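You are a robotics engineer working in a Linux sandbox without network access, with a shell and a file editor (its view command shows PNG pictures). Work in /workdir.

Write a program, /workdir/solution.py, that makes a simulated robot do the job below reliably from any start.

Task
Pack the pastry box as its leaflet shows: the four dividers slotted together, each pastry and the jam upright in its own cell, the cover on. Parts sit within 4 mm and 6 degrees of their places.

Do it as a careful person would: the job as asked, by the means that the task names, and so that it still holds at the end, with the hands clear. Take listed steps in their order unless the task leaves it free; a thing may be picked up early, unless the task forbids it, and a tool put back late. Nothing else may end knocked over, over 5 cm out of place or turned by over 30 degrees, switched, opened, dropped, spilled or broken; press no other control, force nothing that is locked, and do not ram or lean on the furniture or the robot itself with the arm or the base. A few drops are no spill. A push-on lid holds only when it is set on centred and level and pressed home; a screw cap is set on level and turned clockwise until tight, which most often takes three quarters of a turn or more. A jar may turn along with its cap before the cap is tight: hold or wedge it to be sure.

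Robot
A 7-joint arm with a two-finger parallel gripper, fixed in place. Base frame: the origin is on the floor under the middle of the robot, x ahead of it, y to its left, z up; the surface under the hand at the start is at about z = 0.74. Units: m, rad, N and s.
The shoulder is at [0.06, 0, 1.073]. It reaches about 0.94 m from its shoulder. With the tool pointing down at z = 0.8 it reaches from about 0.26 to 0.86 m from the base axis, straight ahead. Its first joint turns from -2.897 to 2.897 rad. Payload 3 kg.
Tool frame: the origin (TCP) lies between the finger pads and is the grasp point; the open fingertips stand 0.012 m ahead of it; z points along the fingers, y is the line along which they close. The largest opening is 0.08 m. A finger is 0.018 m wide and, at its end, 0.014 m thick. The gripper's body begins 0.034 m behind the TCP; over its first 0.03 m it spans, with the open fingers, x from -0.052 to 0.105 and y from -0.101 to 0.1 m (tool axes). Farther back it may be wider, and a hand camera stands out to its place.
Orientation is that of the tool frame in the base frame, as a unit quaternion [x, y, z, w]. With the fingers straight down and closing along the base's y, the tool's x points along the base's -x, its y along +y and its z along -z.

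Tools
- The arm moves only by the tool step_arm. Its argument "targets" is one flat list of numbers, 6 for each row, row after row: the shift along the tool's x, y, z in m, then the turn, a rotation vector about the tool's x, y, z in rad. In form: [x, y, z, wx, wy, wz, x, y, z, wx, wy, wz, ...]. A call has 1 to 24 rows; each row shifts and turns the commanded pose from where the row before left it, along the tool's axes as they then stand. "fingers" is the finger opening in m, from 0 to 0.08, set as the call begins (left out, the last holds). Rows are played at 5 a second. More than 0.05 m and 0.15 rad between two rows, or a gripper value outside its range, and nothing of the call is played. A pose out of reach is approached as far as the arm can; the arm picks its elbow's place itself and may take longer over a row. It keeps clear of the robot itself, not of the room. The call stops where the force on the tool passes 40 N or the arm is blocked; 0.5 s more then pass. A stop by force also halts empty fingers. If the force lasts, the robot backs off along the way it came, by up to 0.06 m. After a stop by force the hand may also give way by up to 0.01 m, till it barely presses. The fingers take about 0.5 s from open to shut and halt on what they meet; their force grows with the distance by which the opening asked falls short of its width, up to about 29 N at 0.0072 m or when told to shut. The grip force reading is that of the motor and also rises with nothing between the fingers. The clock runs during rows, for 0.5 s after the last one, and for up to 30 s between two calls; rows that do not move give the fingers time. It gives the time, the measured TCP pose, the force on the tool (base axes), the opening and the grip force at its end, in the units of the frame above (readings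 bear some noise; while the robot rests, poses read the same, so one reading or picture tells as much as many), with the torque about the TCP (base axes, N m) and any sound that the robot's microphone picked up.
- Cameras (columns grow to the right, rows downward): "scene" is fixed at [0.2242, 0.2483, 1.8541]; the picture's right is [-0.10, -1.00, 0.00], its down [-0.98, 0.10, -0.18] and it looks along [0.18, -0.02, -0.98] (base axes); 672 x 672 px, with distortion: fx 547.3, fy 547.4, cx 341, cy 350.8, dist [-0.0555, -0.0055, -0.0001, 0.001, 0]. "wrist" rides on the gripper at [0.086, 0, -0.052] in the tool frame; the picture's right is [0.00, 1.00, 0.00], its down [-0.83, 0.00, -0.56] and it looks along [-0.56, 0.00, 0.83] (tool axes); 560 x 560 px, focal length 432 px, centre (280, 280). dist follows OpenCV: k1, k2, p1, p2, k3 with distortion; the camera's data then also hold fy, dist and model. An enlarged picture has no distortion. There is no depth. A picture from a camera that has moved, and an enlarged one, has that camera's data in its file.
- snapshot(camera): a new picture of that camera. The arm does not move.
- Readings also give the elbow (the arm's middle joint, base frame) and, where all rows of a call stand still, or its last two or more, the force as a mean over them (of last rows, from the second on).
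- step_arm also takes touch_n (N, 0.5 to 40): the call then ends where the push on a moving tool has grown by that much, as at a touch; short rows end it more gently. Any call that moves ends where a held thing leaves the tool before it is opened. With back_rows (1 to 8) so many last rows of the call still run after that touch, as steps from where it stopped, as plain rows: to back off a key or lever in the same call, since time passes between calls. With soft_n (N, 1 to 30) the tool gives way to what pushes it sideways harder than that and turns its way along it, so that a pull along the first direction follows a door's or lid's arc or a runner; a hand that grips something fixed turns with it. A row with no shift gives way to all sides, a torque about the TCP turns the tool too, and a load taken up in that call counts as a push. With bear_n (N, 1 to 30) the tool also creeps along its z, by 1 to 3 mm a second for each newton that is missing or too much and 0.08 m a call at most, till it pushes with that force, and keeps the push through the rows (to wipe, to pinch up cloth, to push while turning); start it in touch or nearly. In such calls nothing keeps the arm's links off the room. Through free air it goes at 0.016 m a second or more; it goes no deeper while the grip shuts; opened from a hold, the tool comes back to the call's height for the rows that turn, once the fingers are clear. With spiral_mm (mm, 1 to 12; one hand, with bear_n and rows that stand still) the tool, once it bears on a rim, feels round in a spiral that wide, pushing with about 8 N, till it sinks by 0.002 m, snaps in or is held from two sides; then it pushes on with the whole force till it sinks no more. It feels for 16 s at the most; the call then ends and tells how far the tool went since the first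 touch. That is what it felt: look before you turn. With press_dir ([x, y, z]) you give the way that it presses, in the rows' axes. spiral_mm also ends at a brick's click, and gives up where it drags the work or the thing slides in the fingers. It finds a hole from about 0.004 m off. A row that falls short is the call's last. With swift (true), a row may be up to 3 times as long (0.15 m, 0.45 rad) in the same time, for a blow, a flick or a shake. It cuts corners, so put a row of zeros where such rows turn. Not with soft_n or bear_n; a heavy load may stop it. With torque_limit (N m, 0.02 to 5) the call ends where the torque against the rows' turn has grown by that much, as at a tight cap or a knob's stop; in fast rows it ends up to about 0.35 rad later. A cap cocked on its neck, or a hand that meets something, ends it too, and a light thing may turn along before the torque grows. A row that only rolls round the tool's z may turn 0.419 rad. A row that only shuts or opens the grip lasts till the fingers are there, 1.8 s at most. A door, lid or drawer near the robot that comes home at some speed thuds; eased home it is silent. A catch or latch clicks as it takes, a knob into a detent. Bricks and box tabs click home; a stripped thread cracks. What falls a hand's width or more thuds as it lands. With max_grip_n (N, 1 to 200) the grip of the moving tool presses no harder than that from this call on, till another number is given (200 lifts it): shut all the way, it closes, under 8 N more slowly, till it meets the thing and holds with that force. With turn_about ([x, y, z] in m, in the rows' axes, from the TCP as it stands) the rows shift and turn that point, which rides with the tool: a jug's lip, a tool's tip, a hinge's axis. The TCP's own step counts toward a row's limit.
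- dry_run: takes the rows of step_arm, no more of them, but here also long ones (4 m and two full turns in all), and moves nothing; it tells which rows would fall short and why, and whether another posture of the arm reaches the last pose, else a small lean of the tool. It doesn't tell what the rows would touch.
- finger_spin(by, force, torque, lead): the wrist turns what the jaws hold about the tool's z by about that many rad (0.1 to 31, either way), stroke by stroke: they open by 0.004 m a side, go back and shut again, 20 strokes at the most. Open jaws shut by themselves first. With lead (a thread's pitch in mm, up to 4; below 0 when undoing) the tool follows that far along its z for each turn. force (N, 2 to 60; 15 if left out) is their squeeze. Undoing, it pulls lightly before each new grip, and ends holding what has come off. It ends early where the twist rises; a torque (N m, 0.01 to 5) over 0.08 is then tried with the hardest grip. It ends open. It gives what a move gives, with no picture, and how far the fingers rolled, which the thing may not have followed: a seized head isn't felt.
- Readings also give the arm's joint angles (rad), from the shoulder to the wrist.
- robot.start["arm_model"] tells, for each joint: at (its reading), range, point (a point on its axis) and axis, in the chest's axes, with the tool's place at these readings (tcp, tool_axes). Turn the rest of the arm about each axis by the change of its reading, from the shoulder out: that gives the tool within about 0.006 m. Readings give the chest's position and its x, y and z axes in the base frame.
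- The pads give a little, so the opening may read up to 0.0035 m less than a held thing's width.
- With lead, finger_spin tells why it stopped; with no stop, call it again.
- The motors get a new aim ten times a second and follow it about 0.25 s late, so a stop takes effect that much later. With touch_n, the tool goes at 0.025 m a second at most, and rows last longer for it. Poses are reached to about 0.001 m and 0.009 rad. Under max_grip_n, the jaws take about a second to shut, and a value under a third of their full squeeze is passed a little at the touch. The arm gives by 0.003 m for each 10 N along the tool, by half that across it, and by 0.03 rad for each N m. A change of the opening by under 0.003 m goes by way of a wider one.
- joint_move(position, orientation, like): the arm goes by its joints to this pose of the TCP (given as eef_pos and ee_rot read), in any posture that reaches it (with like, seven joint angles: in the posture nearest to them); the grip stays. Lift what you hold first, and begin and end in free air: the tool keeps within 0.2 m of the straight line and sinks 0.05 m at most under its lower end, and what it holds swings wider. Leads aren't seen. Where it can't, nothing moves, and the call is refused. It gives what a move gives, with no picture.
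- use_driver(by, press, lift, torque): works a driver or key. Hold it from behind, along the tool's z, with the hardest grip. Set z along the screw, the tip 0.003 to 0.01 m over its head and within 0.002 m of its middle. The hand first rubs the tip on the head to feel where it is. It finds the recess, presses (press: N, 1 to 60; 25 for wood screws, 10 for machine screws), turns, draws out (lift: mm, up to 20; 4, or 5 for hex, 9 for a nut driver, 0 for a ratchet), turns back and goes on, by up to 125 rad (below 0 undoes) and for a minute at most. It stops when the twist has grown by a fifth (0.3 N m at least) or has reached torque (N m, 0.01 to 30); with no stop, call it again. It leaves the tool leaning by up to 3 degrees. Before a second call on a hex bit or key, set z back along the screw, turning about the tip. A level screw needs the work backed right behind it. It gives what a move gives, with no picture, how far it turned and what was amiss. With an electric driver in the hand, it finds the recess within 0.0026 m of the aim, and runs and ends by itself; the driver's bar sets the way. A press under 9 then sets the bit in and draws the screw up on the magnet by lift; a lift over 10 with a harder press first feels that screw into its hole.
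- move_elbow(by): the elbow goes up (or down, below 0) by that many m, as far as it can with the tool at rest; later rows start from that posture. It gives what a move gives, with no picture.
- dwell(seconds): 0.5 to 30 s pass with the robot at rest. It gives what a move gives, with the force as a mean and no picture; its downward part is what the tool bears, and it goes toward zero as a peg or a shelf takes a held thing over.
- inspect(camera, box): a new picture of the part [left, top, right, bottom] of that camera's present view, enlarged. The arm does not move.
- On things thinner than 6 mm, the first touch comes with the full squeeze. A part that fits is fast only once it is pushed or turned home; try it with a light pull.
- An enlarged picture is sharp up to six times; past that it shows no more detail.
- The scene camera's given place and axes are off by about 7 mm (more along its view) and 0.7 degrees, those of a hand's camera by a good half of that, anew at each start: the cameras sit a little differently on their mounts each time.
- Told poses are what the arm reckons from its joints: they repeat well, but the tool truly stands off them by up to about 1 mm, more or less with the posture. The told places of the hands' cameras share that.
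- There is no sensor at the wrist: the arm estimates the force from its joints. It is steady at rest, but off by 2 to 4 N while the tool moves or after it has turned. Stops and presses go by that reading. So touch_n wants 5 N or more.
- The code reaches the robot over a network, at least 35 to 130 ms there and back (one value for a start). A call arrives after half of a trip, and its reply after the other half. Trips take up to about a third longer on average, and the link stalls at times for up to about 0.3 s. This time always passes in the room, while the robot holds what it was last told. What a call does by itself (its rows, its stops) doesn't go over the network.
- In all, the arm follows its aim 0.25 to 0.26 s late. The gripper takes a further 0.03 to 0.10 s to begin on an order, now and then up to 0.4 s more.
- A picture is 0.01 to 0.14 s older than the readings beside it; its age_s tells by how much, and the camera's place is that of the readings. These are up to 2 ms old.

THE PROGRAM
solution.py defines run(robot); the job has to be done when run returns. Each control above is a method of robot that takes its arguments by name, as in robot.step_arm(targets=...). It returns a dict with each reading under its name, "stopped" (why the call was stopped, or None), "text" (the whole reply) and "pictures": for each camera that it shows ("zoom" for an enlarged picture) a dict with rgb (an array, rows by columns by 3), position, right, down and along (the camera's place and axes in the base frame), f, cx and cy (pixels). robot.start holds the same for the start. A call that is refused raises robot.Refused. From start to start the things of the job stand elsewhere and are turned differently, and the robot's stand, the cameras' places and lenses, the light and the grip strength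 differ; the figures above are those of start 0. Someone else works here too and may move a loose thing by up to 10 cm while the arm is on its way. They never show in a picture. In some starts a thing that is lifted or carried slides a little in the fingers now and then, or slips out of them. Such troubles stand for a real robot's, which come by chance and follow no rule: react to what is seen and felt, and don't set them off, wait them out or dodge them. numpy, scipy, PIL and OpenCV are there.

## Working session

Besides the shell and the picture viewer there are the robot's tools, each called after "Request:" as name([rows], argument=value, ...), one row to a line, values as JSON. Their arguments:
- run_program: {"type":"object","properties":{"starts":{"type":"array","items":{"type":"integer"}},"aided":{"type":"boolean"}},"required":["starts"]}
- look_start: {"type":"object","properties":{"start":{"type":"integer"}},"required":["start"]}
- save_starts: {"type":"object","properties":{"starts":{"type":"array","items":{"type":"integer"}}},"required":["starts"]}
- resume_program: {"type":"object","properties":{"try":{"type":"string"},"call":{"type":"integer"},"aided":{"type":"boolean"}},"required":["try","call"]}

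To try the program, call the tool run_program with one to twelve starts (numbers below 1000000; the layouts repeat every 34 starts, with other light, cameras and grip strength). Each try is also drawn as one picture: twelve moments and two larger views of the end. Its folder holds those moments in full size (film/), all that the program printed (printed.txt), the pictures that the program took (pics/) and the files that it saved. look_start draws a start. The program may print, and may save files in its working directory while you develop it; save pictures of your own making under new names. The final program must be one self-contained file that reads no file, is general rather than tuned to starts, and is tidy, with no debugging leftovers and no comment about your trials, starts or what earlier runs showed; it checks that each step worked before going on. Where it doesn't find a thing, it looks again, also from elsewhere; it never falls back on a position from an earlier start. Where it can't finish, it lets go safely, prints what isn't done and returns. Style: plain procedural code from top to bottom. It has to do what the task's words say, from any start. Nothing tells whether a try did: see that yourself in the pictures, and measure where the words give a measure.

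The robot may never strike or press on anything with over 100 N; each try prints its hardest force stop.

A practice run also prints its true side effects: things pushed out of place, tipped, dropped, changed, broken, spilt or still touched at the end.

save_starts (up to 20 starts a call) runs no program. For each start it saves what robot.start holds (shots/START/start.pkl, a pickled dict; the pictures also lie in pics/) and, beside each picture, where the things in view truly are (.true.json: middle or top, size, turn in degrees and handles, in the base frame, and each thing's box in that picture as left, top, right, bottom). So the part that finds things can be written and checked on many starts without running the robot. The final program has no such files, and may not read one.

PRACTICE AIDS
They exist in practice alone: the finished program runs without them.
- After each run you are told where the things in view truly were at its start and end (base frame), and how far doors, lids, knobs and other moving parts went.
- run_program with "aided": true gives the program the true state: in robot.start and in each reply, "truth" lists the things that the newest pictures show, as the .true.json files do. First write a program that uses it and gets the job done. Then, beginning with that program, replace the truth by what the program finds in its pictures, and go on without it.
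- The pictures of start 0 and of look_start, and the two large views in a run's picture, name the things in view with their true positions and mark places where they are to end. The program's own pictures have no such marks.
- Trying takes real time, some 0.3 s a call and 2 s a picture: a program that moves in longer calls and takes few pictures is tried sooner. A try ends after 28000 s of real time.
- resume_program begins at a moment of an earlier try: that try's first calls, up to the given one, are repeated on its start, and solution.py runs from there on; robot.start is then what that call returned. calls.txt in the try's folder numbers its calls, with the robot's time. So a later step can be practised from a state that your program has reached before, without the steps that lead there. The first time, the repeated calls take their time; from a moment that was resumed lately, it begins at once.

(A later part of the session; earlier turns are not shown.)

```bash
cd /workdir && cat src/p6_plans.py src/p7_motion.py
```

```text
# ---------------------------------------------------------------- choosing grips

# For each kind: directions across which it can be held (degrees), its width there, the height
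# that the fingertips come down to, and how much worse that hold is than the best. From ROUGH on,
# the thing may shift as the fingers close, so that such a hold serves only to set it aside.
ALL_ROUND = range(0, 180, 15)
ROUGH = 2
HOLDS = {"long divider": [([90], 3, -5, 0), ([90], 3, -1, 0.6)],
         "short divider": [([90], 3, -5, 0), ([90], 3, -1, 0.6)],
         "cover": [([90], 5, 55, 0), ([90], 5, 62, 0.5)],
         "croissant": [([90], 37, 14, 0), ([90], 37, 16, 0.6), ([90], 37, 9, 0),
                       ([70, 110], 39, 14.5, 2), ([60, 120], 41, 14, 2.2),
                       ([60, 120, 45, 135], 44, 7, 2.4), ([30, 150], 50, 5, 3), ([15, 165, 0], 55, 4.5, 3.4)],
         "chocolate roll": [([90], 38, 11, 0), ([90], 38, 6, 0), ([0], 47, 13, 0.8), ([0], 47, 17, 1.5),
                            ([0], 47, 22.6, 1.9), ([70, 110], 46, 10, 2), ([25, 45, 135, 155], 51, 15, 2.2)],
         "swirl": [(ALL_ROUND, 41, 18, 0), (ALL_ROUND, 41, 22, 0.8), (ALL_ROUND, 41, 13, 0), (ALL_ROUND, 41, 6, 0.2)],
         "brioche": [(ALL_ROUND, 18, 27.3, 0), (ALL_ROUND, 41, 10, 0.3), (ALL_ROUND, 41, 5, 0.3)],
         "jam": [(ALL_ROUND, 40, 22, 0), (ALL_ROUND, 40, 32, 0.5), (ALL_ROUND, 40, 12, 0.3)]}

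PITCHES = (0, 12, -12, 24, -24, 34, -32, 42, 48)

# How the tool may lean to let go of a pastry that had fallen over, and how far that then has to drop.
LEANS = np.array([downward(0) @ turn(np.radians(roll) * X) @ turn(np.radians(pitch) * Y)
                  for pitch in range(-40, 71, 10) for roll in (0, 12, -12, 24, -24)])
DROPS = np.array([max(0, -corners(pose(18 * MM * Z, lean), HAND)[:, 2].min()) for lean in LEANS])


@functools.cache
def upright_grips(kind):
    """The tool's pose in the thing's frame as the fingers close, and once it is held, since a
    divider then lies flat to the pads."""
    grips, slides = [], [0]
    if kind in DIVIDERS:
        slides = [0, 10, -10] + [s * u for u in range(22, int(MODELS[kind].size / MM) - 8, 10) for s in (-1, 1)]
    rolls = [0, 7, -7, 14, -14, 21, -21, 27, -27] if MODELS[kind].period and kind != "cover" else [0]
    for directions, width, tips, worse in HOLDS[kind]:
        for across, flip, slide, pitch, roll in itertools.product(directions, (-90, 90), slides, PITCHES, rolls):
            tools = [pose(np.array([slide, 0, tips + 5]) * MM, downward(np.radians(across + flip))
                          @ turn(np.radians(lean) * X) @ turn(np.radians(pitch) * Y)) @ pose(-7 * MM * Z)
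                     for lean in (roll, 0)]
            grips.append(SimpleNamespace(
                pose=tools[0], held=tools[kind in DIVIDERS], width=width * MM,
                true=kind in DIVIDERS or (roll == 0 and worse < ROUGH),
                cost=worse + abs(slide) / 70 + abs(pitch) / (40 if pitch > 0 else 25) + abs(roll) / 12))
    return grips


def flat_grips(thing):
    """Pinches of a flat divider by its edges, with the fingertips just above what it lies on."""
    grips = []
    for slide, flip, roll in itertools.product(range(-42, 43, 14), (0, np.pi), (0, 3, -3)):
        tools = [inverse(thing.pose) @ pose(apply(thing.pose, slide * MM * X) + (0.5 + 0.4 * abs(lean)) * MM * Z,
                                            downward(bearing(thing.pose[:3, 0]) + flip) @ turn(np.radians(lean) * X))
                 @ pose(-12 * MM * Z) for lean in (roll, 0)]
        grips.append(SimpleNamespace(pose=tools[0], held=tools[1], width=20 * MM, true=False,
                                     cost=abs(slide) / 70 + abs(roll) / 3))
    return grips


def lean_costs(held):
    """What it costs to let go with each of the leans; tilted by over 45 degrees, a pastry won't fall upright."""
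    tilts = np.degrees(np.arccos(np.clip(LEANS[:, 2] @ held[2, :3], -1, 1)))
    return np.interp(tilts, (0, 25, 45, 60, 105, 130, 180), (0, 0.4, 1.5, 3, 3.4, 5, 6)) + DROPS / (25 * MM)


def pinch(points, aside, depth):
    """Where the pads touch these points, given in the tool's axes, or None if they would slip off."""
    reached = (np.abs(points[:, 0] - aside) < 8 * MM) & (points[:, 2] < depth) & (points[:, 2] > depth - 18 * MM)
    passed = (np.abs(points[:, 0] - aside) < 11 * MM) & (points[:, 2] < depth + 3 * MM)
    if reached.sum() < 20 or np.ptp(points[passed, 1]) > np.ptp(points[reached, 1]) + 2 * MM:
        return None
    points = points[reached]
    return [np.average(points, 0, np.exp((side * points[:, 1] - max(side * points[:, 1])) / (0.3 * MM)))
            for side in (-1, 1)]


def tumbled_grips(thing):
    """Grips across a pastry that has fallen over; the best let the hand turn it upright."""
    grips = []
    for heading, roll, pitch in itertools.product(range(0, 360, 15), (0, 14, -14), PITCHES):
        axes = thing.pose[:3, :3].T @ downward(np.radians(heading)) @ turn(np.radians(roll) * X) @ turn(np.radians(pitch) * Y)
        points, cost = (crust(thing.kind) - WAIST) @ axes, lean_costs(axes).min() + abs(pitch) / 100 + abs(roll) / 25
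        for aside, depth in itertools.product((0, 6, -6, 13, -13), (9, 4, 0, -4, -8)):
            if touches := pinch(points, aside * MM, depth * MM):
                line, middle = touches[1] - touches[0], np.mean(touches, axis=0)
                askew = np.arccos(unit(line)[1])
                if askew < 0.35 and 15 * MM < line[1] < 60 * MM:
                    tool = pose(WAIST, axes) @ pose((aside * MM, middle[1], (depth - 12) * MM))
                    grips.append(SimpleNamespace(
                        pose=tool, held=tool, width=line[1], true=False,
                        cost=cost + 3 * askew + np.hypot(*middle[::2]) / (20 * MM) + (9 - depth) ** 2 / 150 + abs(aside) / 25))
    return grips


def grips_of(thing):
    """The ways to hold a thing as it lies, best first."""
    if is_flat(thing):
        grips = flat_grips(thing)
    elif thing.kind in PASTRIES and not is_upright(thing):
        grips = tumbled_grips(thing)
    else:
        grips = upright_grips(thing.kind)
    return sorted(grips, key=lambda grip: grip.cost)


def tightness(room):
    """What it costs to work with so little room."""
    return np.inf if room < 0.7 * MM else max(0, 1 - room / (5 * MM)) ** 2 * 2


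def is_spoilt(thing, grip):
    """Whether a grip much like this has failed on the thing where it lies now."""
    return any(far < 5 * MM and angle < 0.3 for far, angle in (apart(thing.pose @ grip.pose, tool) for tool in thing.spoilt))


def taking(job, thing, grip, without=()):
    """How to come at the thing for this grip, or None."""
    tool = thing.pose @ grip.pose
    cost = strain(tool)
    if cost > 1:
        return None
    without, best = (thing, *without), None
    for play, narrow in ((16 * MM, 0), (11 * MM, 0.3), (7 * MM, 0.8)):
        gap = grip.width + play * (0.7 if thing.kind in DIVIDERS else 1)
        room = room_for_hand(job, tool, gap, without)
        if room < 0.7 * MM:
            continue
        above, back = (min(room_for_hand(job, shifted(tool, d * way), gap, without)
                           for d in (0.012, 0.025, 0.045, 0.07)) for way in (Z, -tool[:3, 2]))
        total = cost + narrow + tightness(min(room, above))
        if best is None or total < best.cost:
            best = SimpleNamespace(gap=gap, way=-tool[:3, 2] if back > min(room, above) - MM else Z, cost=total)
        if room > 5 * MM:
            break
    return best if best and best.cost < np.inf else None


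def like_poses(kind, goal, grip):
    """The poses at the goal that look alike."""
    if kind == "cover" or goal[2, 2] < 0.99:
        turns = [0]
    elif MODELS[kind].period:
        turns = np.arange(0, 6.28, MODELS[kind].period)
    else:
        turns = np.arange(4) * np.pi / 2 - bearing(grip.held[:3, 1])
    return [goal @ pose(axes=turn(angle * Z)) for angle in turns]


def laying(job, thing, grip, goal, without=()):
    """Where the tool lets go of the thing so that it ends at the goal, or None."""
    gap, without, best = grip.width + 8 * MM, (thing, *without), None
    for end in like_poses(thing.kind, goal, grip):
        tool = end @ grip.held
        cost = strain(tool)
        if cost > 1:
            continue
        cost += 0.3 * apart(tool, job.tool)[1] if job.held else 0
        drop, most = 0, (14 if ground(job, end[:3, 3]) > job.table + 2 * MM else 34) * MM * (thing.kind in PASTRIES)
        least = 1.9 * MM if most else 0.9 * MM
        while drop <= most and (room := room_for_hand(job, shifted(tool, drop * Z), gap, without)) < least:
            drop += 1.1 * least - room
        if drop > most:
            continue
        above = min(room_for_hand(job, shifted(tool, (drop + d) * Z), gap, without) for d in (0.008, 0.025, 0.05))
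        cost += drop / (10 * MM) + tightness(above if most else min(above, room))
        if cost < (best.cost if best else np.inf):
            best = SimpleNamespace(end=end, tool=shifted(tool, drop * Z), gap=gap, drop=drop, cost=cost)
    return best


def best_plan(job, things, goal, limit=np.inf):
    """The best way to bring one of the things to the goal in a single move, or None."""
    best = None
    for thing in things:
        for grip in grips_of(thing) if is_upright(thing) else ():
            if grip.cost > limit:
                break
            take = grip.true and not is_spoilt(thing, grip) and taking(job, thing, grip)
            lay = take and grip.cost + take.cost < limit and laying(job, thing, grip, goal)
            if lay and grip.cost + take.cost + lay.cost < limit:
                limit = grip.cost + take.cost + lay.cost
                best = SimpleNamespace(thing=thing, grip=grip, take=take, spot=None, cost=limit)
    return best


def takings(job, thing, without=()):
    """The few best ways to take a thing, each unlike the others, whatever comes after."""
    plans = []
    for grip in grips_of(thing):
        if len(plans) > 40:
            break
        if take := not is_spoilt(thing, grip) and taking(job, thing, grip, without):
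            plans.append(SimpleNamespace(thing=thing, grip=grip, take=take, cost=grip.cost + take.cost))
    plans.sort(key=lambda plan: plan.cost)
    return [plan for i, plan in enumerate(plans)
            if all(apart(plan.grip.pose, other.grip.pose)[1] > 0.1 for other in plans[:i])][:4]


def free_spots(job, thing):
    """Places on the counter, among the known things and well within reach, with the most room first."""
    hull = cv2.convexHull(np.float32([other.pose[:2, 3] for other in job.things]))
    pad, spots = np.array([(0, 0, 20, 22, 22, 20)]) * MM, []
    for side, radius in itertools.product(job.side + np.arange(-1.2, 1.2, 0.05), np.arange(0.38, 0.75, 0.03)):
        spot = SHOULDER * (1, 1, 0) + radius * level(side)
        if cv2.pointPolygonTest(hull, tuple(spot[:2]), True) > -0.01:
            spot = pose(spot + ground(job, spot) * Z)
            room = room_of(job, spot, pad, [thing])
            if room > 8 * MM and spot[2, 3] < job.table + 1.5 * MM:
                spots.append((0.1 * spread(spot, thing.pose) + 0.3 * max(0, 0.47 - radius)
                              - min(room, MODELS[thing.kind].size + 0.015), spot))
    return [spot for _, spot in sorted(spots, key=lambda spot: spot[0])[:12]]


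def releases(thing, grip):
    """How a thing may stand on level ground as this grip lets go of it: upright, or as nearly as can be."""
    found = [(0, 0, MODELS[thing.kind].rests[0])] if thing.kind not in PASTRIES or is_upright(thing) else []
    for cost, drop, lean in zip(lean_costs(grip.held), DROPS, LEANS) if thing.kind in PASTRIES else ():
        axes = lean @ grip.held[:3, :3].T
        found.append((cost + 0.01, drop, pose(np.r_[-(axes @ WAIST)[:2], -(crust(thing.kind) @ axes[2]).min()], axes)))
    return [SimpleNamespace(cost=cost, drop=drop, rest=rest) for cost, drop, rest in sorted(found, key=lambda it: it[0])]


def parking(job, thing, grip, release, spots, goal=None):
    """A free place where the thing can be laid from this grip, and from where it can go to the goal."""
    start, spoilt, found = thing.pose, thing.spoilt, None
    for spot, angle in itertools.product(spots, np.arange(0, 6.28, np.pi / 6)):
        end = spot @ pose(axes=turn((bearing(start[:3, 0]) + angle) * Z)) @ release.rest
        thing.pose, thing.spoilt = end, []
        lay = (strain(end @ grip.held) < 0.6 and room_of(job, end, MODELS[thing.kind].blocks, [thing]) > 8 * MM
               and laying(job, thing, grip, end))
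        if (lay and lay.cost < 2 + release.drop / (10 * MM)
                and (goal is None or release.cost or best_plan(job, [thing], goal, limit=2.5))):
            found = end
            break
    thing.pose, thing.spoilt = start, spoilt
    return found


def leaning_spot(job, thing, grip):
    """Where a flat divider is let go so that it leans on the ends of the rack's rails, top edge up."""
    rack, up = known(job, "rack"), np.sign(thing.pose[2, 1]) * Z
    for side in (-1, 1) if rack else ():
        end = rack.pose @ pose(np.array([0, side * 64.3, 10.5]) * MM, np.c_[np.cross(up, -side * Y), up, -side * Y])
        tool = pose(end[:3, 3] + 8 * MM * Z, (end @ grip.held)[:3, :3])
        if (room_of(job, shifted(end, -9 * MM * Z), MODELS[thing.kind].blocks, [thing, rack]) > 4 * MM
                and room_for_hand(job, tool, 36 * MM, [thing]) > 0 and laying(job, thing, grip, end)):
            return end
    return None


def setting_aside(job, thing, goal):
    """A plan that sets the thing down elsewhere, as upright as can be, or None."""
    spots, options = free_spots(job, thing), []
    for plan in takings(job, thing):
        ways = releases(thing, plan.grip)[:1 if is_upright(thing) else 20]
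        options += [(plan.cost + release.cost - ways[0].cost, plan, release) for release in ways]
    for _, plan, release in sorted(options, key=lambda option: option[0]):
        plan.spot = leaning_spot(job, thing, plan.grip) if is_flat(thing) else parking(job, thing, plan.grip, release, spots, goal)
        if plan.spot is not None:
            return plan
    return None


def side_step(job, things, goal, movable):
    """A plan that sets one of the things down where it can be gripped better, or clears a neighbour away."""
    for thing in things:
        if plan := setting_aside(job, thing, goal):
            return plan
    for thing in things:
        for other in sorted(movable, key=lambda other: spread(other.pose, thing.pose)):
            if other is not thing and spread(other.pose, thing.pose) < 0.12 and takings(job, thing, [other]):
                if plan := setting_aside(job, other, None):
                    return plan
    return None
# ---------------------------------------------------------------- moving and looking

WIDE = 0.08
CARRY = 0.055


def measured(job):
    return pose(job.reading["eef_pos"], Rotation.from_quat(job.reading["ee_rot"]).as_matrix())


def move(job, path, rest=3, **options):
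    """Leads the tool straight from pose to pose; tells whether it got to the last without a stop."""
    rows, at = [], job.tool
    for goal in path:
        far, angle = apart(at, goal)
        for left in range(int(max(far / 0.04, angle / 0.13)) + 1, 0, -1):
            before, at = at, between(at, goal, 1 / left)
            step = inverse(before) @ at
            rows.append(np.r_[step[:3, 3], turn_of(step[:3, :3])])
    rows += [np.zeros(6)] * rest
    for first in range(0, len(rows), 24):
        job.reading = job.robot.step_arm(targets=np.ravel(rows[first:first + 24]).tolist(), **options)
        if job.reading["stopped"]:
            break
    far, angle = apart(at, measured(job))
    arrived = not job.reading["stopped"] and far < 3 * MM and angle < 0.03
    job.tool = between(at, measured(job), 0.5 if arrived else 1)
    if job.held:
        job.held.pose = measured(job) @ job.hold
        if job.reading["stopped"] and job.reading["finger_force"] < 2:
            job.reading = job.robot.step_arm(targets=[0.0] * 36)
        if job.reading["finger_gap"] < 0.45 * job.gap:
            lose(job, job.held)
            job.held = None
    return arrived


def line_up(job, tool):
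    """Comes to rest at a pose close by, more exactly than a single move does."""
    for _ in range(4):
        move(job, [tool])
        if spread(measured(job), tool) < 0.3 * MM:
            break


def set_fingers(job, gap, force=200):
    """Opens or shuts the fingers and waits until they have come to rest."""
    job.gap = min(gap, WIDE)
    move(job, [], 3, fingers=float(job.gap), max_grip_n=force)
    for _ in range(4):
        before = job.reading["finger_gap"]
        if abs(before - job.gap) < MM or job.held:
            break
        move(job, [], 1)
        if abs(job.reading["finger_gap"] - before) < 0.4 * MM:
            break
    job.gap = job.reading["finger_gap"]


def room_on_way(job, tool):
    """How far the hand and its load stay from the known things and from any low unknown one."""
    room, lowest = room_for_hand(job, tool, job.gap, [job.held]), corners(tool, finger_blocks(job.gap))[:, 2].min()
    if job.held:
        load = tool @ job.hold, MODELS[job.held.kind].blocks
        room, lowest = min(room, room_of(job, *load, [job.held])), min(lowest, corners(*load)[:, 2].min())
    return min(room, lowest - job.table - 0.04) if strain(tool) < 1.4 else -1


def route(job, goal):
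    """The way to a pose: round about the shoulder, and higher or farther in where that is needed."""
    start, end = posture(job.tool), posture(goal)
    enough = min(0.02, room_on_way(job, job.tool), room_on_way(job, goal)) - 3 * MM
    best, most = None, -np.inf
    for rise, radius in ((0, 1), (0, 0.6), (0, 0.5), (0.02, 1), (0.04, 0.7), (0.04, 0.55), (0.04, 0.45),
                         (0.09, 0.6), (0.15, 0.45), (0.3, 0.45)):
        stances = [start, start.copy(), end.copy(), end]
        for via in stances[1:3]:
            via[4:] *= 1 if via[1] < radius else 0.5
            via[1:3] = min(via[1], radius), max(start[2], end[2]) + rise
        path = []
        for a, b in zip(stances, stances[1:]):
            count = int(np.linalg.norm((b - a) * (a[1], 1, 1, 0.3, 0.3, 0.3, 0.3)) / 0.033 + 0.97)
            path += [tool_at(a + (b - a) * (i + 1) / count) for i in range(count)]
        path = path[:-1] + [goal]
        room = min(room_on_way(job, tool) for tool in path)
        if room > most:
            best, most = path, room
        if room >= enough:
            break
    return best


def mend_posture(job):
    """Brings the elbow back above the arm where it has wandered to the side."""
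    if abs(job.reading["joint angles"][2]) > 0.45:
        side, _, _, spin = posture(job.tool)[:4]
        try:
            if room_on_way(job, job.tool) > 0.07:
                job.robot.joint_move(position=job.reading["eef_pos"], orientation=job.reading["ee_rot"],
                                     like=[float(side), 0, 0, 2.2, 0, 0.8, float(-spin)])
            else:
                job.robot.move_elbow(by=0.3)
        except job.robot.Refused:
            pass
        move(job, [])


def travel(job, goal):
    """Goes to a pose through free air; tells whether it got there, with its load if it had one."""
    load = job.held
    for wander in (0.9, np.inf):
        arrived = move(job, route(job, goal))
        if job.held is not load:
            return False
        if (not arrived and apart(job.tool, goal)[0] > 3 * MM) or abs(job.reading["joint angles"][2]) > wander:
            side, radius, height, spin = posture(job.tool)[:4]
            move(job, route(job, tool_at(np.r_[side, np.clip(radius, 0.45, 0.6), max(height, job.table + 0.2), spin, 0, 0, 0])))
        mend_posture(job)
        if apart(job.tool, goal)[0] < 3 * MM and apart(job.tool, goal)[1] < 0.05:
            return job.held is load
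    return False


def look(job):
    picture = job.robot.snapshot(camera="wrist")["pictures"]["wrist"]
    return new_view(picture, job.reading["eef_pos"], job.reading["finger_gap"])


def viewpoint(target, spin, pitch, distance):
    """The tool pose from which the camera has this point in the middle of its picture."""
    axes = downward(bearing(target - SHOULDER) + spin) @ turn(pitch * Y)
    return pose(target - axes @ (distance * MOUNT[:3, 2] + MOUNT[:3, 3]), axes)


def can_look(job, tool, target):
    camera = (tool @ MOUNT)[:3, 3]
    return (strain(tool) < 0.8 and room_on_way(job, tool) > 0.025
            and not any(behind(thing.pose, MODELS[thing.kind].blocks, target[None], camera)[0]
                        for thing in job.things if thing.kind == "leaflet"))


def overlook(job, place, distance=0.3, count=1, spin=None):
    """Views of a place on the counter from above, each from another side."""
    target, views = np.r_[place[:2], job.table + 0.02], []
    for _ in range(count):
        wish = posture(job.tool)[3] if spin is None or views else spin
        options = []
        for turned, pitch, extra in itertools.product(np.arange(-1.6, 3.3, 0.4), (0.6, 0.35, 0.1), (0, 0.08)):
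            tool = viewpoint(target, turned, pitch, distance + extra)
            again = max([0] + [np.pi - apart(tool, view.tool)[1] for view in views])
            options.append((0.4 * abs(turned - wish) + 2 * abs(pitch - 0.4) + 10 * extra + 1.2 * again, tool))
        tool = next((tool for _, tool in sorted(options, key=lambda option: option[0])
                     if can_look(job, tool, target)), None)
        if tool is not None and travel(job, tool):
            views.append(look(job))
    return views


def look_closely(job, place):
    """Slanting views of a place from close by, all the way round."""
    target, views = np.r_[place[:2], job.table + 0.02], []
    for spin in sorted((-1.5, 0, 1.5, 3), reverse=bool(posture(job.tool)[3] > 0.8)):
        tools = [viewpoint(target, spin + turned, pitch, distance)
                 for pitch, distance in ((-0.15, 0.18), (0, 0.2), (0.15, 0.22), (0.35, 0.24)) for turned in (0, 0.4, -0.4)]
        tool = next((tool for tool in tools if can_look(job, tool, target)), None)
        if tool is not None and travel(job, tool):
            views.append(look(job))
    return views
```

```bash
cd /workdir && cat src/p8_scene.py
```

```text
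# ---------------------------------------------------------------- keeping track of the things

def survey_counter(job, width=1.0):
    """Views of the counter from high above; each survey looks from other places than the last."""
    shift, radius, distance = ((0, 0.62, 0.52), (0.25, 0.55, 0.45), (0.1, 0.7, 0.45))[job.surveys % 3]
    job.surveys += 1
    sides = job.side + np.arange(-width - shift, width + 0.3, 0.5)
    set_fingers(job, WIDE)
    views = []
    for side in sides[::-1] if posture(job.tool)[0] > job.side else sides:
        spot = SHOULDER * (1, 1, 0) + radius * level(side) + job.table * Z
        if abs(side) < 2.3 and travel(job, viewpoint(spot, 3.1, 0.65, distance)):
            views.append(look(job))
    return views


def look_round_box(job, box):
    """Views of the box from all sides and at several slants."""
    views, target = [], box.pose[:3, 3] + 0.01 * Z
    for spin, pitch, distance in ((3, 0, 0.3), (3, 0.45, 0.26), (2.2, 0.1, 0.21), (1.5, 0.3, 0.32),
                                  (0.3, -0.1, 0.3), (0, 0.5, 0.26), (-0.6, 0.1, 0.21), (-1.3, 0, 0.3)):
        tool = viewpoint(target, spin, pitch, distance)
        if can_look(job, tool, target) and travel(job, tool):
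            views.append(look(job))
    return views


def get_bearings(job):
    """Finds the box, calibrates the camera on it, and then finds all the other things."""
    move(job, [shifted(job.tool, (job.table + 0.4 - job.tool[2, 3]) * Z)])
    for width in (1.0, 1.0, 1.5, 2.0):
        views = survey_counter(job, width)
        middle = SHOULDER + 0.5 / width * level(job.side)
        job.things, job.neutral = [], np.median([view.usual for view in views], axis=0)
        discover(job, views, middle, 0.7 * width ** 0.5, ("leaflet", "box", "cover"))
        box = known(job, "box")
        if box is None or (missing(job, "leaflet") and width < 2):
            continue
        close = look_round_box(job, box)
        job.things = [box]
        if calibrate(job, box, close + views) >= 5:
            job.doubt = MM
            read_heading(job, box, close)
            discover(job, views, middle, 0.7 * width ** 0.5, LARGE)
            discover(job, views + close, middle, 0.7 * width ** 0.5, PASTRIES)
            return
        job.mount, job.table = MOUNT, TABLE
    job.things = []
    raise RuntimeError("the box was not found")


def contents(job):
    """The things that are in or on the box."""
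    box = known(job, "box")
    return [thing for thing in job.things if box and thing is not box and thing is not job.held
            and np.all(np.abs(apply(inverse(box.pose), thing.pose[:3, 3])[:2]) < INSIDE)]


def lose(job, thing):
    """Notes that a thing is no longer where it was; the box takes along what it holds."""
    if thing.kind == "box":
        job.riders = contents(job)
        job.things = [other for other in job.things if other not in job.riders]
    job.things.remove(thing)
    job.lost.append(thing)


def refit(job, thing, views, reach=4 * MM):
    """Fits a known thing anew. True if it is seen there, False if it is gone, None if that can't be told."""
    before, riders = thing.pose, contents(job) if thing.kind == "box" else []
    fit(job, thing, views, 0 if thing.kind in PASTRIES and not is_upright(thing) else reach)
    if thing.match < 0.5 or thing.seen < (0.55 if thing.kind in PASTRIES else 0.08):
        thing.pose = before
        return False if thing.seen > 0.5 and thing.match < 0.4 else None
    for rider in riders:
        rider.pose = thing.pose @ inverse(before) @ rider.pose
    return True


def refresh(job, views, around, reach=0.2):
    """Fits the loose things near a place anew, and loses those that are gone."""
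    loose = [thing for thing in job.things
             if thing is not job.held and thing.kind != "leaflet" and thing not in contents(job)]
    for thing in sorted(loose, key=lambda thing: -MODELS[thing.kind].size):
        if spread(thing.pose, around) < reach + MODELS[thing.kind].size and refit(job, thing, views) is False:
            lose(job, thing)


def check_contents(job, views):
    """Fits the pastries in the box anew, and loses those that are not where they were laid."""
    for thing in contents(job):
        if thing.kind in PASTRIES and refit(job, thing, views, 6 * MM) is False:
            lose(job, thing)


def check_dividers(job, views):
    """Loses the dividers in the box that no longer stand where they were set."""
    for thing in contents(job):
        if thing.kind in DIVIDERS and is_upright(thing):
            start = thing.pose
            fit(job, thing, views, 2 * MM).pose = start
            if thing.seen > 0.5 and thing.match < 0.58:
                lose(job, thing)


def study(job, chart):
    """Sees from close by how the missing pastries lie, where the chart shows something like one."""
    def promise(spot):
        return spot.score - 0.6 * min([0.25] + [spread(spot.pose, thing.pose) for thing in job.lost])

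    spots = [spot for spot in sorted(pastry_spots(job, chart), key=promise, reverse=True) if spot.score > 0.7]
    for _ in range(3):
        if not (kinds := [kind for kind in PASTRIES if missing(job, kind)]) or not spots:
            return
        near = [spot.pose[:3, 3] for spot in spots if spread(spot.pose, spots[0].pose) < 25 * MM]
        spots = [spot for spot in spots if spread(spot.pose, spots[0].pose) >= 25 * MM]
        views = look_closely(job, np.mean(near, axis=0))
        guesses = [guess for place in near[:2] for kind in kinds for guess in lying_at(job, views, place, kind)]
        for guess in guesses:
            guess.studied = True
            if guess.pose[2, 2] > 0.99 and guess.pose[2, 3] < ground(job, guess.pose[:3, 3]) + 3 * MM:
                guess.pose = pose(guess.pose[:3, 3], swing(guess.pose[:3, 2], Z) @ guess.pose[:3, :3])
                guess.pose = fit(job, settle(job, new_thing(guess.kind, guess.pose)), views, 2 * MM).pose
        admit(job, guesses, 0.5)


def take_stock(job, views, middle, reach, kinds):
    """Adds what the views show of the missing things, the box first."""
    if missing(job, "box"):
        discover(job, views, middle, reach, ["box"])
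        box, old = known(job, "box"), next(thing for thing in job.lost if thing.kind == "box")
        if box is None:
            return
        if box.pose[:3, 0] @ old.pose[:3, 0] < 0:
            box.pose = turned_round(box.pose)
        for rider in job.riders:
            rider.pose = box.pose @ inverse(old.pose) @ rider.pose
        job.things += job.riders
    kinds = list(kinds) + [thing.kind for thing in job.lost]
    chart = discover(job, views, middle, reach, kinds)
    if any(missing(job, kind) for kind in PASTRIES if kind in kinds) and not job.held:
        study(job, chart)
    job.lost = [thing for thing in job.lost if missing(job, thing.kind)]


def search_at(job, place, kinds):
    """Looks for the missing things of these kinds around a place."""
    views, rack = overlook(job, place, 0.34, 2), known(job, "rack")
    refresh(job, views, pose(place))
    check_contents(job, views)
    if set(kinds) & set(DIVIDERS) and rack and spread(rack.pose, pose(place)) < 0.08:
        job.things.remove(rack)
        discover(job, views, place, 0.2, ["rack"])
        job.things += [rack] * missing(job, "rack")
    take_stock(job, views, place, 0.25, kinds)


def find_missing(job, kind):
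    """Looks where things were last seen, then at the rack or in the box, then all over the counter."""
    def wanted():
        return [other for other in ("box", kind) if missing(job, other)] + [thing.kind for thing in job.lost]

    if not job.held:
        set_fingers(job, WIDE)
    for thing in list(job.lost):
        if missing(job, thing.kind):
            search_at(job, thing.pose[:3, 3], [thing.kind])
    if kind in DIVIDERS and missing(job, kind) and known(job, "rack"):
        search_at(job, known(job, "rack").pose[:3, 3], DIVIDERS)
    if wanted() and not job.held:
        if job.lost and known(job, "box"):
            search_at(job, known(job, "box").pose[:3, 3], wanted())
        if wanted():
            take_stock(job, survey_counter(job), SHOULDER + 0.5 * level(job.side), 0.7, wanted() + list(PASTRIES))
    job.things += [thing for thing in job.lost if thing.kind in ("pan", "rack")]
    job.lost = [thing for thing in job.lost if missing(job, thing.kind)]
```

```bash
cd /workdir && cat src/p9_job.py
```

```text
# ---------------------------------------------------------------- taking and laying

HOVER = 0.07
GENTLE = 6


def holding(job):
    """The grip that the fingers really have on their load."""
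    return SimpleNamespace(held=inverse(job.hold), width=job.gap)


def in_pads(kind, hold):
    """Where a thing sits in the tool's frame once the pads have closed on it."""
    if kind in PASTRIES:
        return hold
    face = np.eye(3)[np.argmax(np.abs(hold[1, :3]))]
    normal = hold[:3, :3] @ face
    return pose(axes=swing(normal, np.sign(normal[1]) * Y)) @ hold @ pose(-(normal @ hold[:3, 3]) * face)


def raised(job, tool):
    """The pose straight above this one in which the hand carries its load."""
    parts = corners(tool @ job.hold, MODELS[job.held.kind].blocks), corners(tool, HAND)
    return shifted(tool, (job.table + CARRY - np.vstack(parts)[:, 2].min()) * Z)


def way_out(job):
    """The least shift from which a pastry rises clear of what overhangs it."""
    load, blocks = job.held, MODELS[job.held.kind].blocks

    def worth(shift):
        rising = min(room_of(job, shifted(load.pose, shift + rise * MM * Z), blocks, [load]) for rise in (4, 11, 18, 25))
        beside = room_for_hand(job, shifted(job.tool, shift + 2 * MM * Z), job.gap, [load]) + 3 * MM
        return min(rising, beside, 4 * MM) - 0.2 * np.linalg.norm(shift)

    shifts = [far * MM * level(angle) for far in (0, 4, 8, 12, 16) for angle in np.arange(8) * np.pi / 4]
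    return max(shifts, key=worth) if load.kind in PASTRIES else 0 * Z


def feel_down(job, tool):
    """Goes to a pose until something is touched; a stop that was for no touch does not come twice."""
    for _ in range(2):
        move(job, [tool], touch_n=GENTLE)
        if apart(job.tool, tool)[0] < 3 * MM:
            return True
    return False


def approach(job, plan, views):
    """Comes to hover over the planned grip, looking at the thing until its place is sure."""
    thing, grip, take = plan.thing, plan.grip, plan.take
    for _ in range(3):
        aim = thing.pose
        if not travel(job, shifted(aim @ grip.pose, HOVER * take.way)):
            return None
        views = views + [look(job)]
        there = refit(job, thing, views[-1:], 6 * MM)
        if there is False or (there is None and not refit(job, thing, views, 6 * MM)):
            lose(job, thing)
            return None
        refit(job, thing, views, 2 * MM)
        for other in job.things:
            if other.kind in ("pan", "cover") and other is not thing and spread(other.pose, aim) < 0.25:
                refit(job, other, views, 2 * MM)
        take = taking(job, thing, grip)
        far, angle = apart(aim, thing.pose)
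        if take is None or (far < 3 * MM and angle < 0.1):
            break
    return take


def take_hold(job, thing, width, true):
    """Shuts the fingers on the thing and lifts it; tells whether they hold it."""
    set_fingers(job, 0, GENTLE if thing.kind in PASTRIES else 2 * GENTLE if is_flat(thing) else 200)
    less, more = (2, 1) if thing.kind not in PASTRIES else (5, 5) if true else (12, 8)
    if not width - less * MM < job.gap < width + more * MM:
        return False
    if thing.kind in PASTRIES:
        job.gripped, line = look(job), measured(job)[:3, 1]
        thing.pose = centred = shifted(thing.pose, line * (line @ (measured(job) - thing.pose)[:3, 3]))
        there = refit(job, thing, [job.gripped], 0 if true else 12 * MM)
        far, angle = apart(centred, thing.pose)
        if true:
            thing.pose = pose(centred[:3, 3], between(centred, thing.pose, 0.5)[:3, :3])
            if there is False or far > 4.5 * MM or angle > 0.1:
                return False
    thing.studied = False
    job.held, job.hold = thing, in_pads(thing.kind, inverse(measured(job)) @ thing.pose)
    loose = shifted(job.tool, 2 * MM * Z)
    aside = shifted(loose, way_out(job))
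    move(job, [loose, aside, raised(job, aside)], 1)
    return True


def pick_up(job, plan, views):
    """Takes the thing as planned; tells whether the fingers hold it."""
    thing, grip = plan.thing, plan.grip
    take = approach(job, plan, views)
    if take is None:
        return False
    if is_upright(thing) and thing not in contents(job):
        thing.origin = thing.pose
    tool = thing.pose @ grip.pose
    move(job, [shifted(tool, HOVER * take.way)], 0, fingers=float(take.gap))
    set_fingers(job, take.gap)
    if feel_down(job, tool):
        if is_flat(thing):
            move(job, [shifted(tool, -3.5 * MM * Z)])
        if take_hold(job, thing, grip.width, grip.true):
            return job.held is not None
        set_fingers(job, take.gap)
    thing.spoilt.append(tool)
    move(job, [shifted(job.tool, HOVER * take.way)])
    return False


def check_hold(job, view):
    """Sees whether a pastry has slid between the pads, and notes where it sits now; tells how far it went."""
    if job.held.kind not in PASTRIES:
        return 0
    slide, job.gripped = slide_between(job, job.gripped, view), view
    job.hold = slide @ job.hold
    job.held.pose = measured(job) @ job.hold
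    return np.linalg.norm(apply(slide, 10 * MM * Z) - 10 * MM * Z) + 0.02 * apart(slide, np.eye(4))[1]


def check_box(job, view):
    """Fits the box anew, or finds it again; tells whether this view was enough."""
    box = known(job, "box")
    if refit(job, box, [view], 5 * MM):
        return True
    if not refit(job, box, overlook(job, box.pose[:3, 3])):
        lose(job, box)
        find_missing(job, "box")
    return False


def hover_over(job, aim):
    """Carries the load to above its goal and lines it up there; gives the way to lay it, or None."""
    thing, lay = job.held, None
    for _ in range(5):
        goal = aim() if job.held else None
        last, lay = lay, goal is not None and laying(job, thing, holding(job), goal)
        if not lay:
            break
        if last and apart(last.tool, lay.tool)[0] < 3 * MM and apart(last.tool, lay.tool)[1] < 0.05:
            return lay
        if not travel(job, raised(job, lay.tool)):
            break
        view, box = look(job), known(job, "box")
        check_hold(job, view)
        if box and thing.kind != "cover" and spread(box.pose, lay.end) < 0.1 and not check_box(job, view):
            lay = None
    return None


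def lower(job, lay):
    """Lowers a pastry to where it is let go; tells whether it got there without sliding."""
    box = known(job, "box")
    boxed = box and spread(box.pose, lay.end) < 0.1
    move(job, [shifted(lay.tool, (job.tool[2, 3] - lay.tool[2, 3]) * Z)], 1)
    feel_down(job, lay.tool)
    if job.held is None or job.tool[2, 3] - lay.tool[2, 3] > (6 if boxed else 15) * MM:
        return False
    return not boxed or check_hold(job, look(job)) < 3.5 * MM


def ease_in(job, lay):
    """Eases a divider or the cover onto its seat, feeling about where it meets an edge; tells whether it got there."""
    height = 27 * MM
    if not feel_down(job, shifted(lay.tool, height * Z)):
        return False
    for along, across in ((0, 0), (1, 0), (-1, 0), (0, 1), (0, -1), (2, 0), (-2, 0)):
        seat = shifted(lay.tool, lay.end[:3, :3] @ (along, across, 0) * 1.2 * MM)
        line_up(job, shifted(seat, height * Z))
        move(job, [shifted(seat, rise * Z) for rise in np.arange(-1.5 * MM, height, 2.5 * MM)[::-1]], touch_n=GENTLE)
        short = job.tool[2, 3] - seat[2, 3]
        if job.held is None or short < 5 * MM:
            move(job, [shifted(job.tool, -short * Z)], 1)
            return job.held is not None
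        height = short + 4 * MM
        move(job, [shifted(job.tool, 4 * MM * Z)], 1)
    return False


def let_go(job, gap):
    """Opens the fingers and rises clear of what they held."""
    thing, job.held = job.held, None
    set_fingers(job, gap)
    move(job, [shifted(job.tool, HOVER * Z)])
    return thing


def check_laid(job, thing):
    """Sees where a thing has come to rest, and loses it if it does not stand as it was laid."""
    def stands(views, reach):
        if thing in contents(job) and thing.kind != "cover":
            refit(job, known(job, "box"), views, 3 * MM)
        return refit(job, thing, views, reach) and (thing.kind not in PASTRIES or thing.match * likeness(job, thing, views) > 0.65)

    there = thing.kind != "cover" and stands([look(job)], (2 if thing.kind in DIVIDERS else 7) * MM)
    if there and thing.kind in PASTRIES:
        return
    set_fingers(job, WIDE)
    views = overlook(job, thing.pose[:3, 3], 0.28)
    if not (there or stands(views, 7 * MM)):
        lose(job, thing)
    if thing.kind in DIVIDERS and known(job, "box"):
        refit(job, known(job, "box"), views, 3 * MM)
        check_dividers(job, views)


def lay_down(job, aim):
    """Brings the load to its goal and sees where it has come to rest; tells whether it let go there."""
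    for _ in range(3):
        lay = hover_over(job, aim)
        if lay is None:
            break
        if (lower if job.held.kind in PASTRIES else ease_in)(job, lay):
            thing = let_go(job, lay.gap)
            thing.pose = pose(np.r_[thing.pose[:2, 3], lay.end[2, 3]],
                              swing(thing.pose[:3, :3] @ lay.end[2, :3], Z) @ thing.pose[:3, :3])
            (check_laid if lay.end[2, 2] > 0.9999 else lose)(job, thing)
            return True
        move(job, [raised(job, job.tool) if job.held else shifted(job.tool, HOVER * Z)])
    return False


def stand_up(job, spot):
    """Drops a flat divider against the rack's rails, tips it upright between the fingers and lifts it."""
    thing, lay = job.held, hover_over(job, lambda: spot)
    if lay is None:
        return
    feel_down(job, lay.tool)
    if job.held is None:
        return
    job.held = None
    set_fingers(job, 26 * MM)
    foot = np.r_[spot[:2, 3], job.table] + 0.8 * MM * spot[:3, 2]
    thing.pose = pose(foot + 10 * MM * Z, swing(spot[:3, 2], Z) @ spot[:3, :3])
    low, deep, high = (pose(foot + (12 + tips) * MM * Z, lay.tool[:3, :3]) for tips in (1.5, 5, 14))
    move(job, [shifted(job.tool, 5 * MM * Z), high], fingers=36 * MM)
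    feel_down(job, deep)
    move(job, [low])
    set_fingers(job, 0, GENTLE)
    set_fingers(job, 0)
    move(job, [high])
    move(job, [deep], touch_n=GENTLE)
    set_fingers(job, 7 * MM)
    if not (feel_down(job, deep) and take_hold(job, thing, 3 * MM, True)):
        let_go(job, 26 * MM)
        lose(job, thing)


def set_down_here(job):
    """Lowers the load until it touches something, and lets go of it."""
    lowest = corners(job.held.pose, MODELS[job.held.kind].blocks)[:, 2].min()
    move(job, [shifted(job.tool, (job.table - lowest) * Z)], touch_n=GENTLE)
    if job.held:
        lose(job, let_go(job, job.gap + 8 * MM))


def put_away(job):
    """Sets the load down on a free place, or back where it came from."""
    thing = job.held
    if thing.kind not in PASTRIES and thing.origin is not None:
        lay_down(job, lambda: thing.origin)
    for release in releases(thing, holding(job))[:20] if job.held else ():
        if job.held and (spot := parking(job, thing, holding(job), release, free_spots(job, thing))) is not None:
            lay_down(job, lambda: spot)
    if job.held:
        set_down_here(job)


# ---------------------------------------------------------------- the job

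def places_in_box():
    """What goes where in the box's frame, in the leaflet's order."""
    places = [("long divider", pose((0, s * CELL[1] / 2, FLOOR + 10 * MM))) for s in (1, -1)]
    places += [("short divider", pose((s * CELL[0] / 2, 0, FLOOR + 10 * MM), turn(np.pi / 2 * Z))) for s in (-1, 1)]
    for row, kinds in enumerate(ROWS):
        places += [(kind, pose(CELL * (column - 1, 1 - row, 0) + FLOOR * Z)) for column, kind in enumerate(kinds)]
    return [SimpleNamespace(kind=kind, pose=where, tries=0, mends=0)
            for kind, where in places + [("cover", pose(2 * MM * Z))]]


def goal_of(job, place):
    return known(job, "box").pose @ place.pose if known(job, "box") else None


def occupant(job, place):
    """The thing of the right kind that stands in or close to this place, if there is one."""
    return next((thing for thing in contents(job) if thing.kind == place.kind and is_upright(thing)
                 and apart(thing.pose, goal_of(job, place))[0] < 15 * MM), None)


def misfit(job, place):
    """How far a place's occupant is off, as a share of the 4 mm and 6 degrees that are allowed,
    or for a long divider of the play that the slots of the short ones leave."""
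    thing = occupant(job, place)
    if thing is None:
        return np.inf
    local, period = inverse(goal_of(job, place)) @ thing.pose, MODELS[thing.kind].period
    twist = abs(wrap(bearing(local[:3, 0]), period)) if period else 0
    angle = np.hypot(twist, np.arccos(np.clip(local[2, 2], -1, 1)))
    slots = abs(local[1, 3]) + twist * CELL[0] / 2 if thing.kind == "long divider" else 0
    return max(np.linalg.norm(local[:3, 3]) / (4 * MM), angle / np.radians(6), slots / (1.5 * MM))


def next_place(job):
    """The first place that is empty or worth mending; the more mends have failed, the more is let pass."""
    return next((place for place in job.places if misfit(job, place) > (0.75, 1, 1, 1, 99)[min(place.mends, 4)]), None)


def next_move(job, place):
    """A plan toward filling a place. What is in the way in the box, or has fallen into it, comes first."""
    packed, there = [occupant(job, other) for other in job.places], occupant(job, place)
    loose = [thing for thing in job.things if thing.kind in PASTRIES + DIVIDERS and thing not in packed]
    if place.kind == "long divider" and (across := [thing for thing in contents(job) if thing.kind == "short divider"]):
        return side_step(job, across, None, loose)
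    strays = sorted((thing for thing in loose if thing in contents(job)), key=lambda thing: spread(thing.pose, goal_of(job, place)))
    own = [there] if there else [thing for thing in job.things if thing.kind == place.kind and thing not in packed]
    if strays:
        own = [thing for thing in own if thing in strays]
        loose += [thing for thing in packed if thing and thing.kind in PASTRIES]
    return (best_plan(job, own, goal_of(job, place))
            or side_step(job, own or strays, goal_of(job, place) if own else None, loose))


def fill(job, place):
    """One move toward filling a place in the box."""
    place.mends += occupant(job, place) is not None
    plan, lost = next_move(job, place), len(job.lost)
    if plan is None:
        for thing in job.things:
            thing.spoilt = []
        return
    set_fingers(job, WIDE)
    views = overlook(job, plan.thing.pose[:3, 3], spin=posture(plan.thing.pose @ plan.grip.pose)[3])
    refresh(job, views, plan.thing.pose)
    if is_flat(plan.thing):
        read_slots(job, plan.thing, views)
    plan = next_move(job, place) if len(job.lost) == lost else None
    if plan is None:
        return
    thing, spot = plan.thing, plan.spot
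    if pick_up(job, plan, views) and is_flat(thing):
        stand_up(job, spot)
        spot = None
    if job.held:
        lay_down(job, lambda: goal_of(job, place) if spot is None else spot)
        if job.held:
            put_away(job)


def look_over_box(job):
    """Makes sure of the box and of all the pastries in it before they are covered."""
    box = known(job, "box")
    set_fingers(job, WIDE)
    views = overlook(job, box.pose[:3, 3], 0.3, 2)
    if not refit(job, box, views, 5 * MM):
        lose(job, box)
    check_contents(job, views)
    for thing in contents(job):
        if thing.kind in PASTRIES and not thing.studied and thing.match * likeness(job, thing, views) < 0.65:
            lose(job, thing)


def run(robot):
    scene = robot.start["pictures"]["scene"]
    aim = scene["position"] + np.array(scene["along"]) * (TABLE - scene["position"][2]) / scene["along"][2]
    job = SimpleNamespace(robot=robot, reading=robot.start, gap=robot.start["finger_gap"],
                          held=None, hold=None, gripped=None, things=[], lost=[], riders=[], places=places_in_box(),
                          side=bearing(aim - SHOULDER), surveys=0, mount=MOUNT, doubt=4 * MM, table=TABLE, neutral=np.zeros(3))
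    job.tool = measured(job)
    try:
        get_bearings(job)
        for kind in PASTRIES + ("cover",):
            if missing(job, kind):
                find_missing(job, kind)
        while place := next_place(job):
            place.tries += 1
            if place.tries > 12:
                raise RuntimeError(f"the {place.kind} did not get into its place")
            if job.lost or missing(job, place.kind):
                find_missing(job, place.kind)
            if place.kind == "cover" and known(job, "box") and not occupant(job, place):
                look_over_box(job)
            if known(job, "box") and next_place(job) is place:
                fill(job, place)
    except (RuntimeError, ValueError, robot.Refused) as trouble:
        print("Stopped:", trouble)
        if job.held:
            set_down_here(job)
    undone = [place.kind for place in job.places if misfit(job, place) > 1]
    print("Not in place: " + ", ".join(undone) if undone else "The box is packed.")
```

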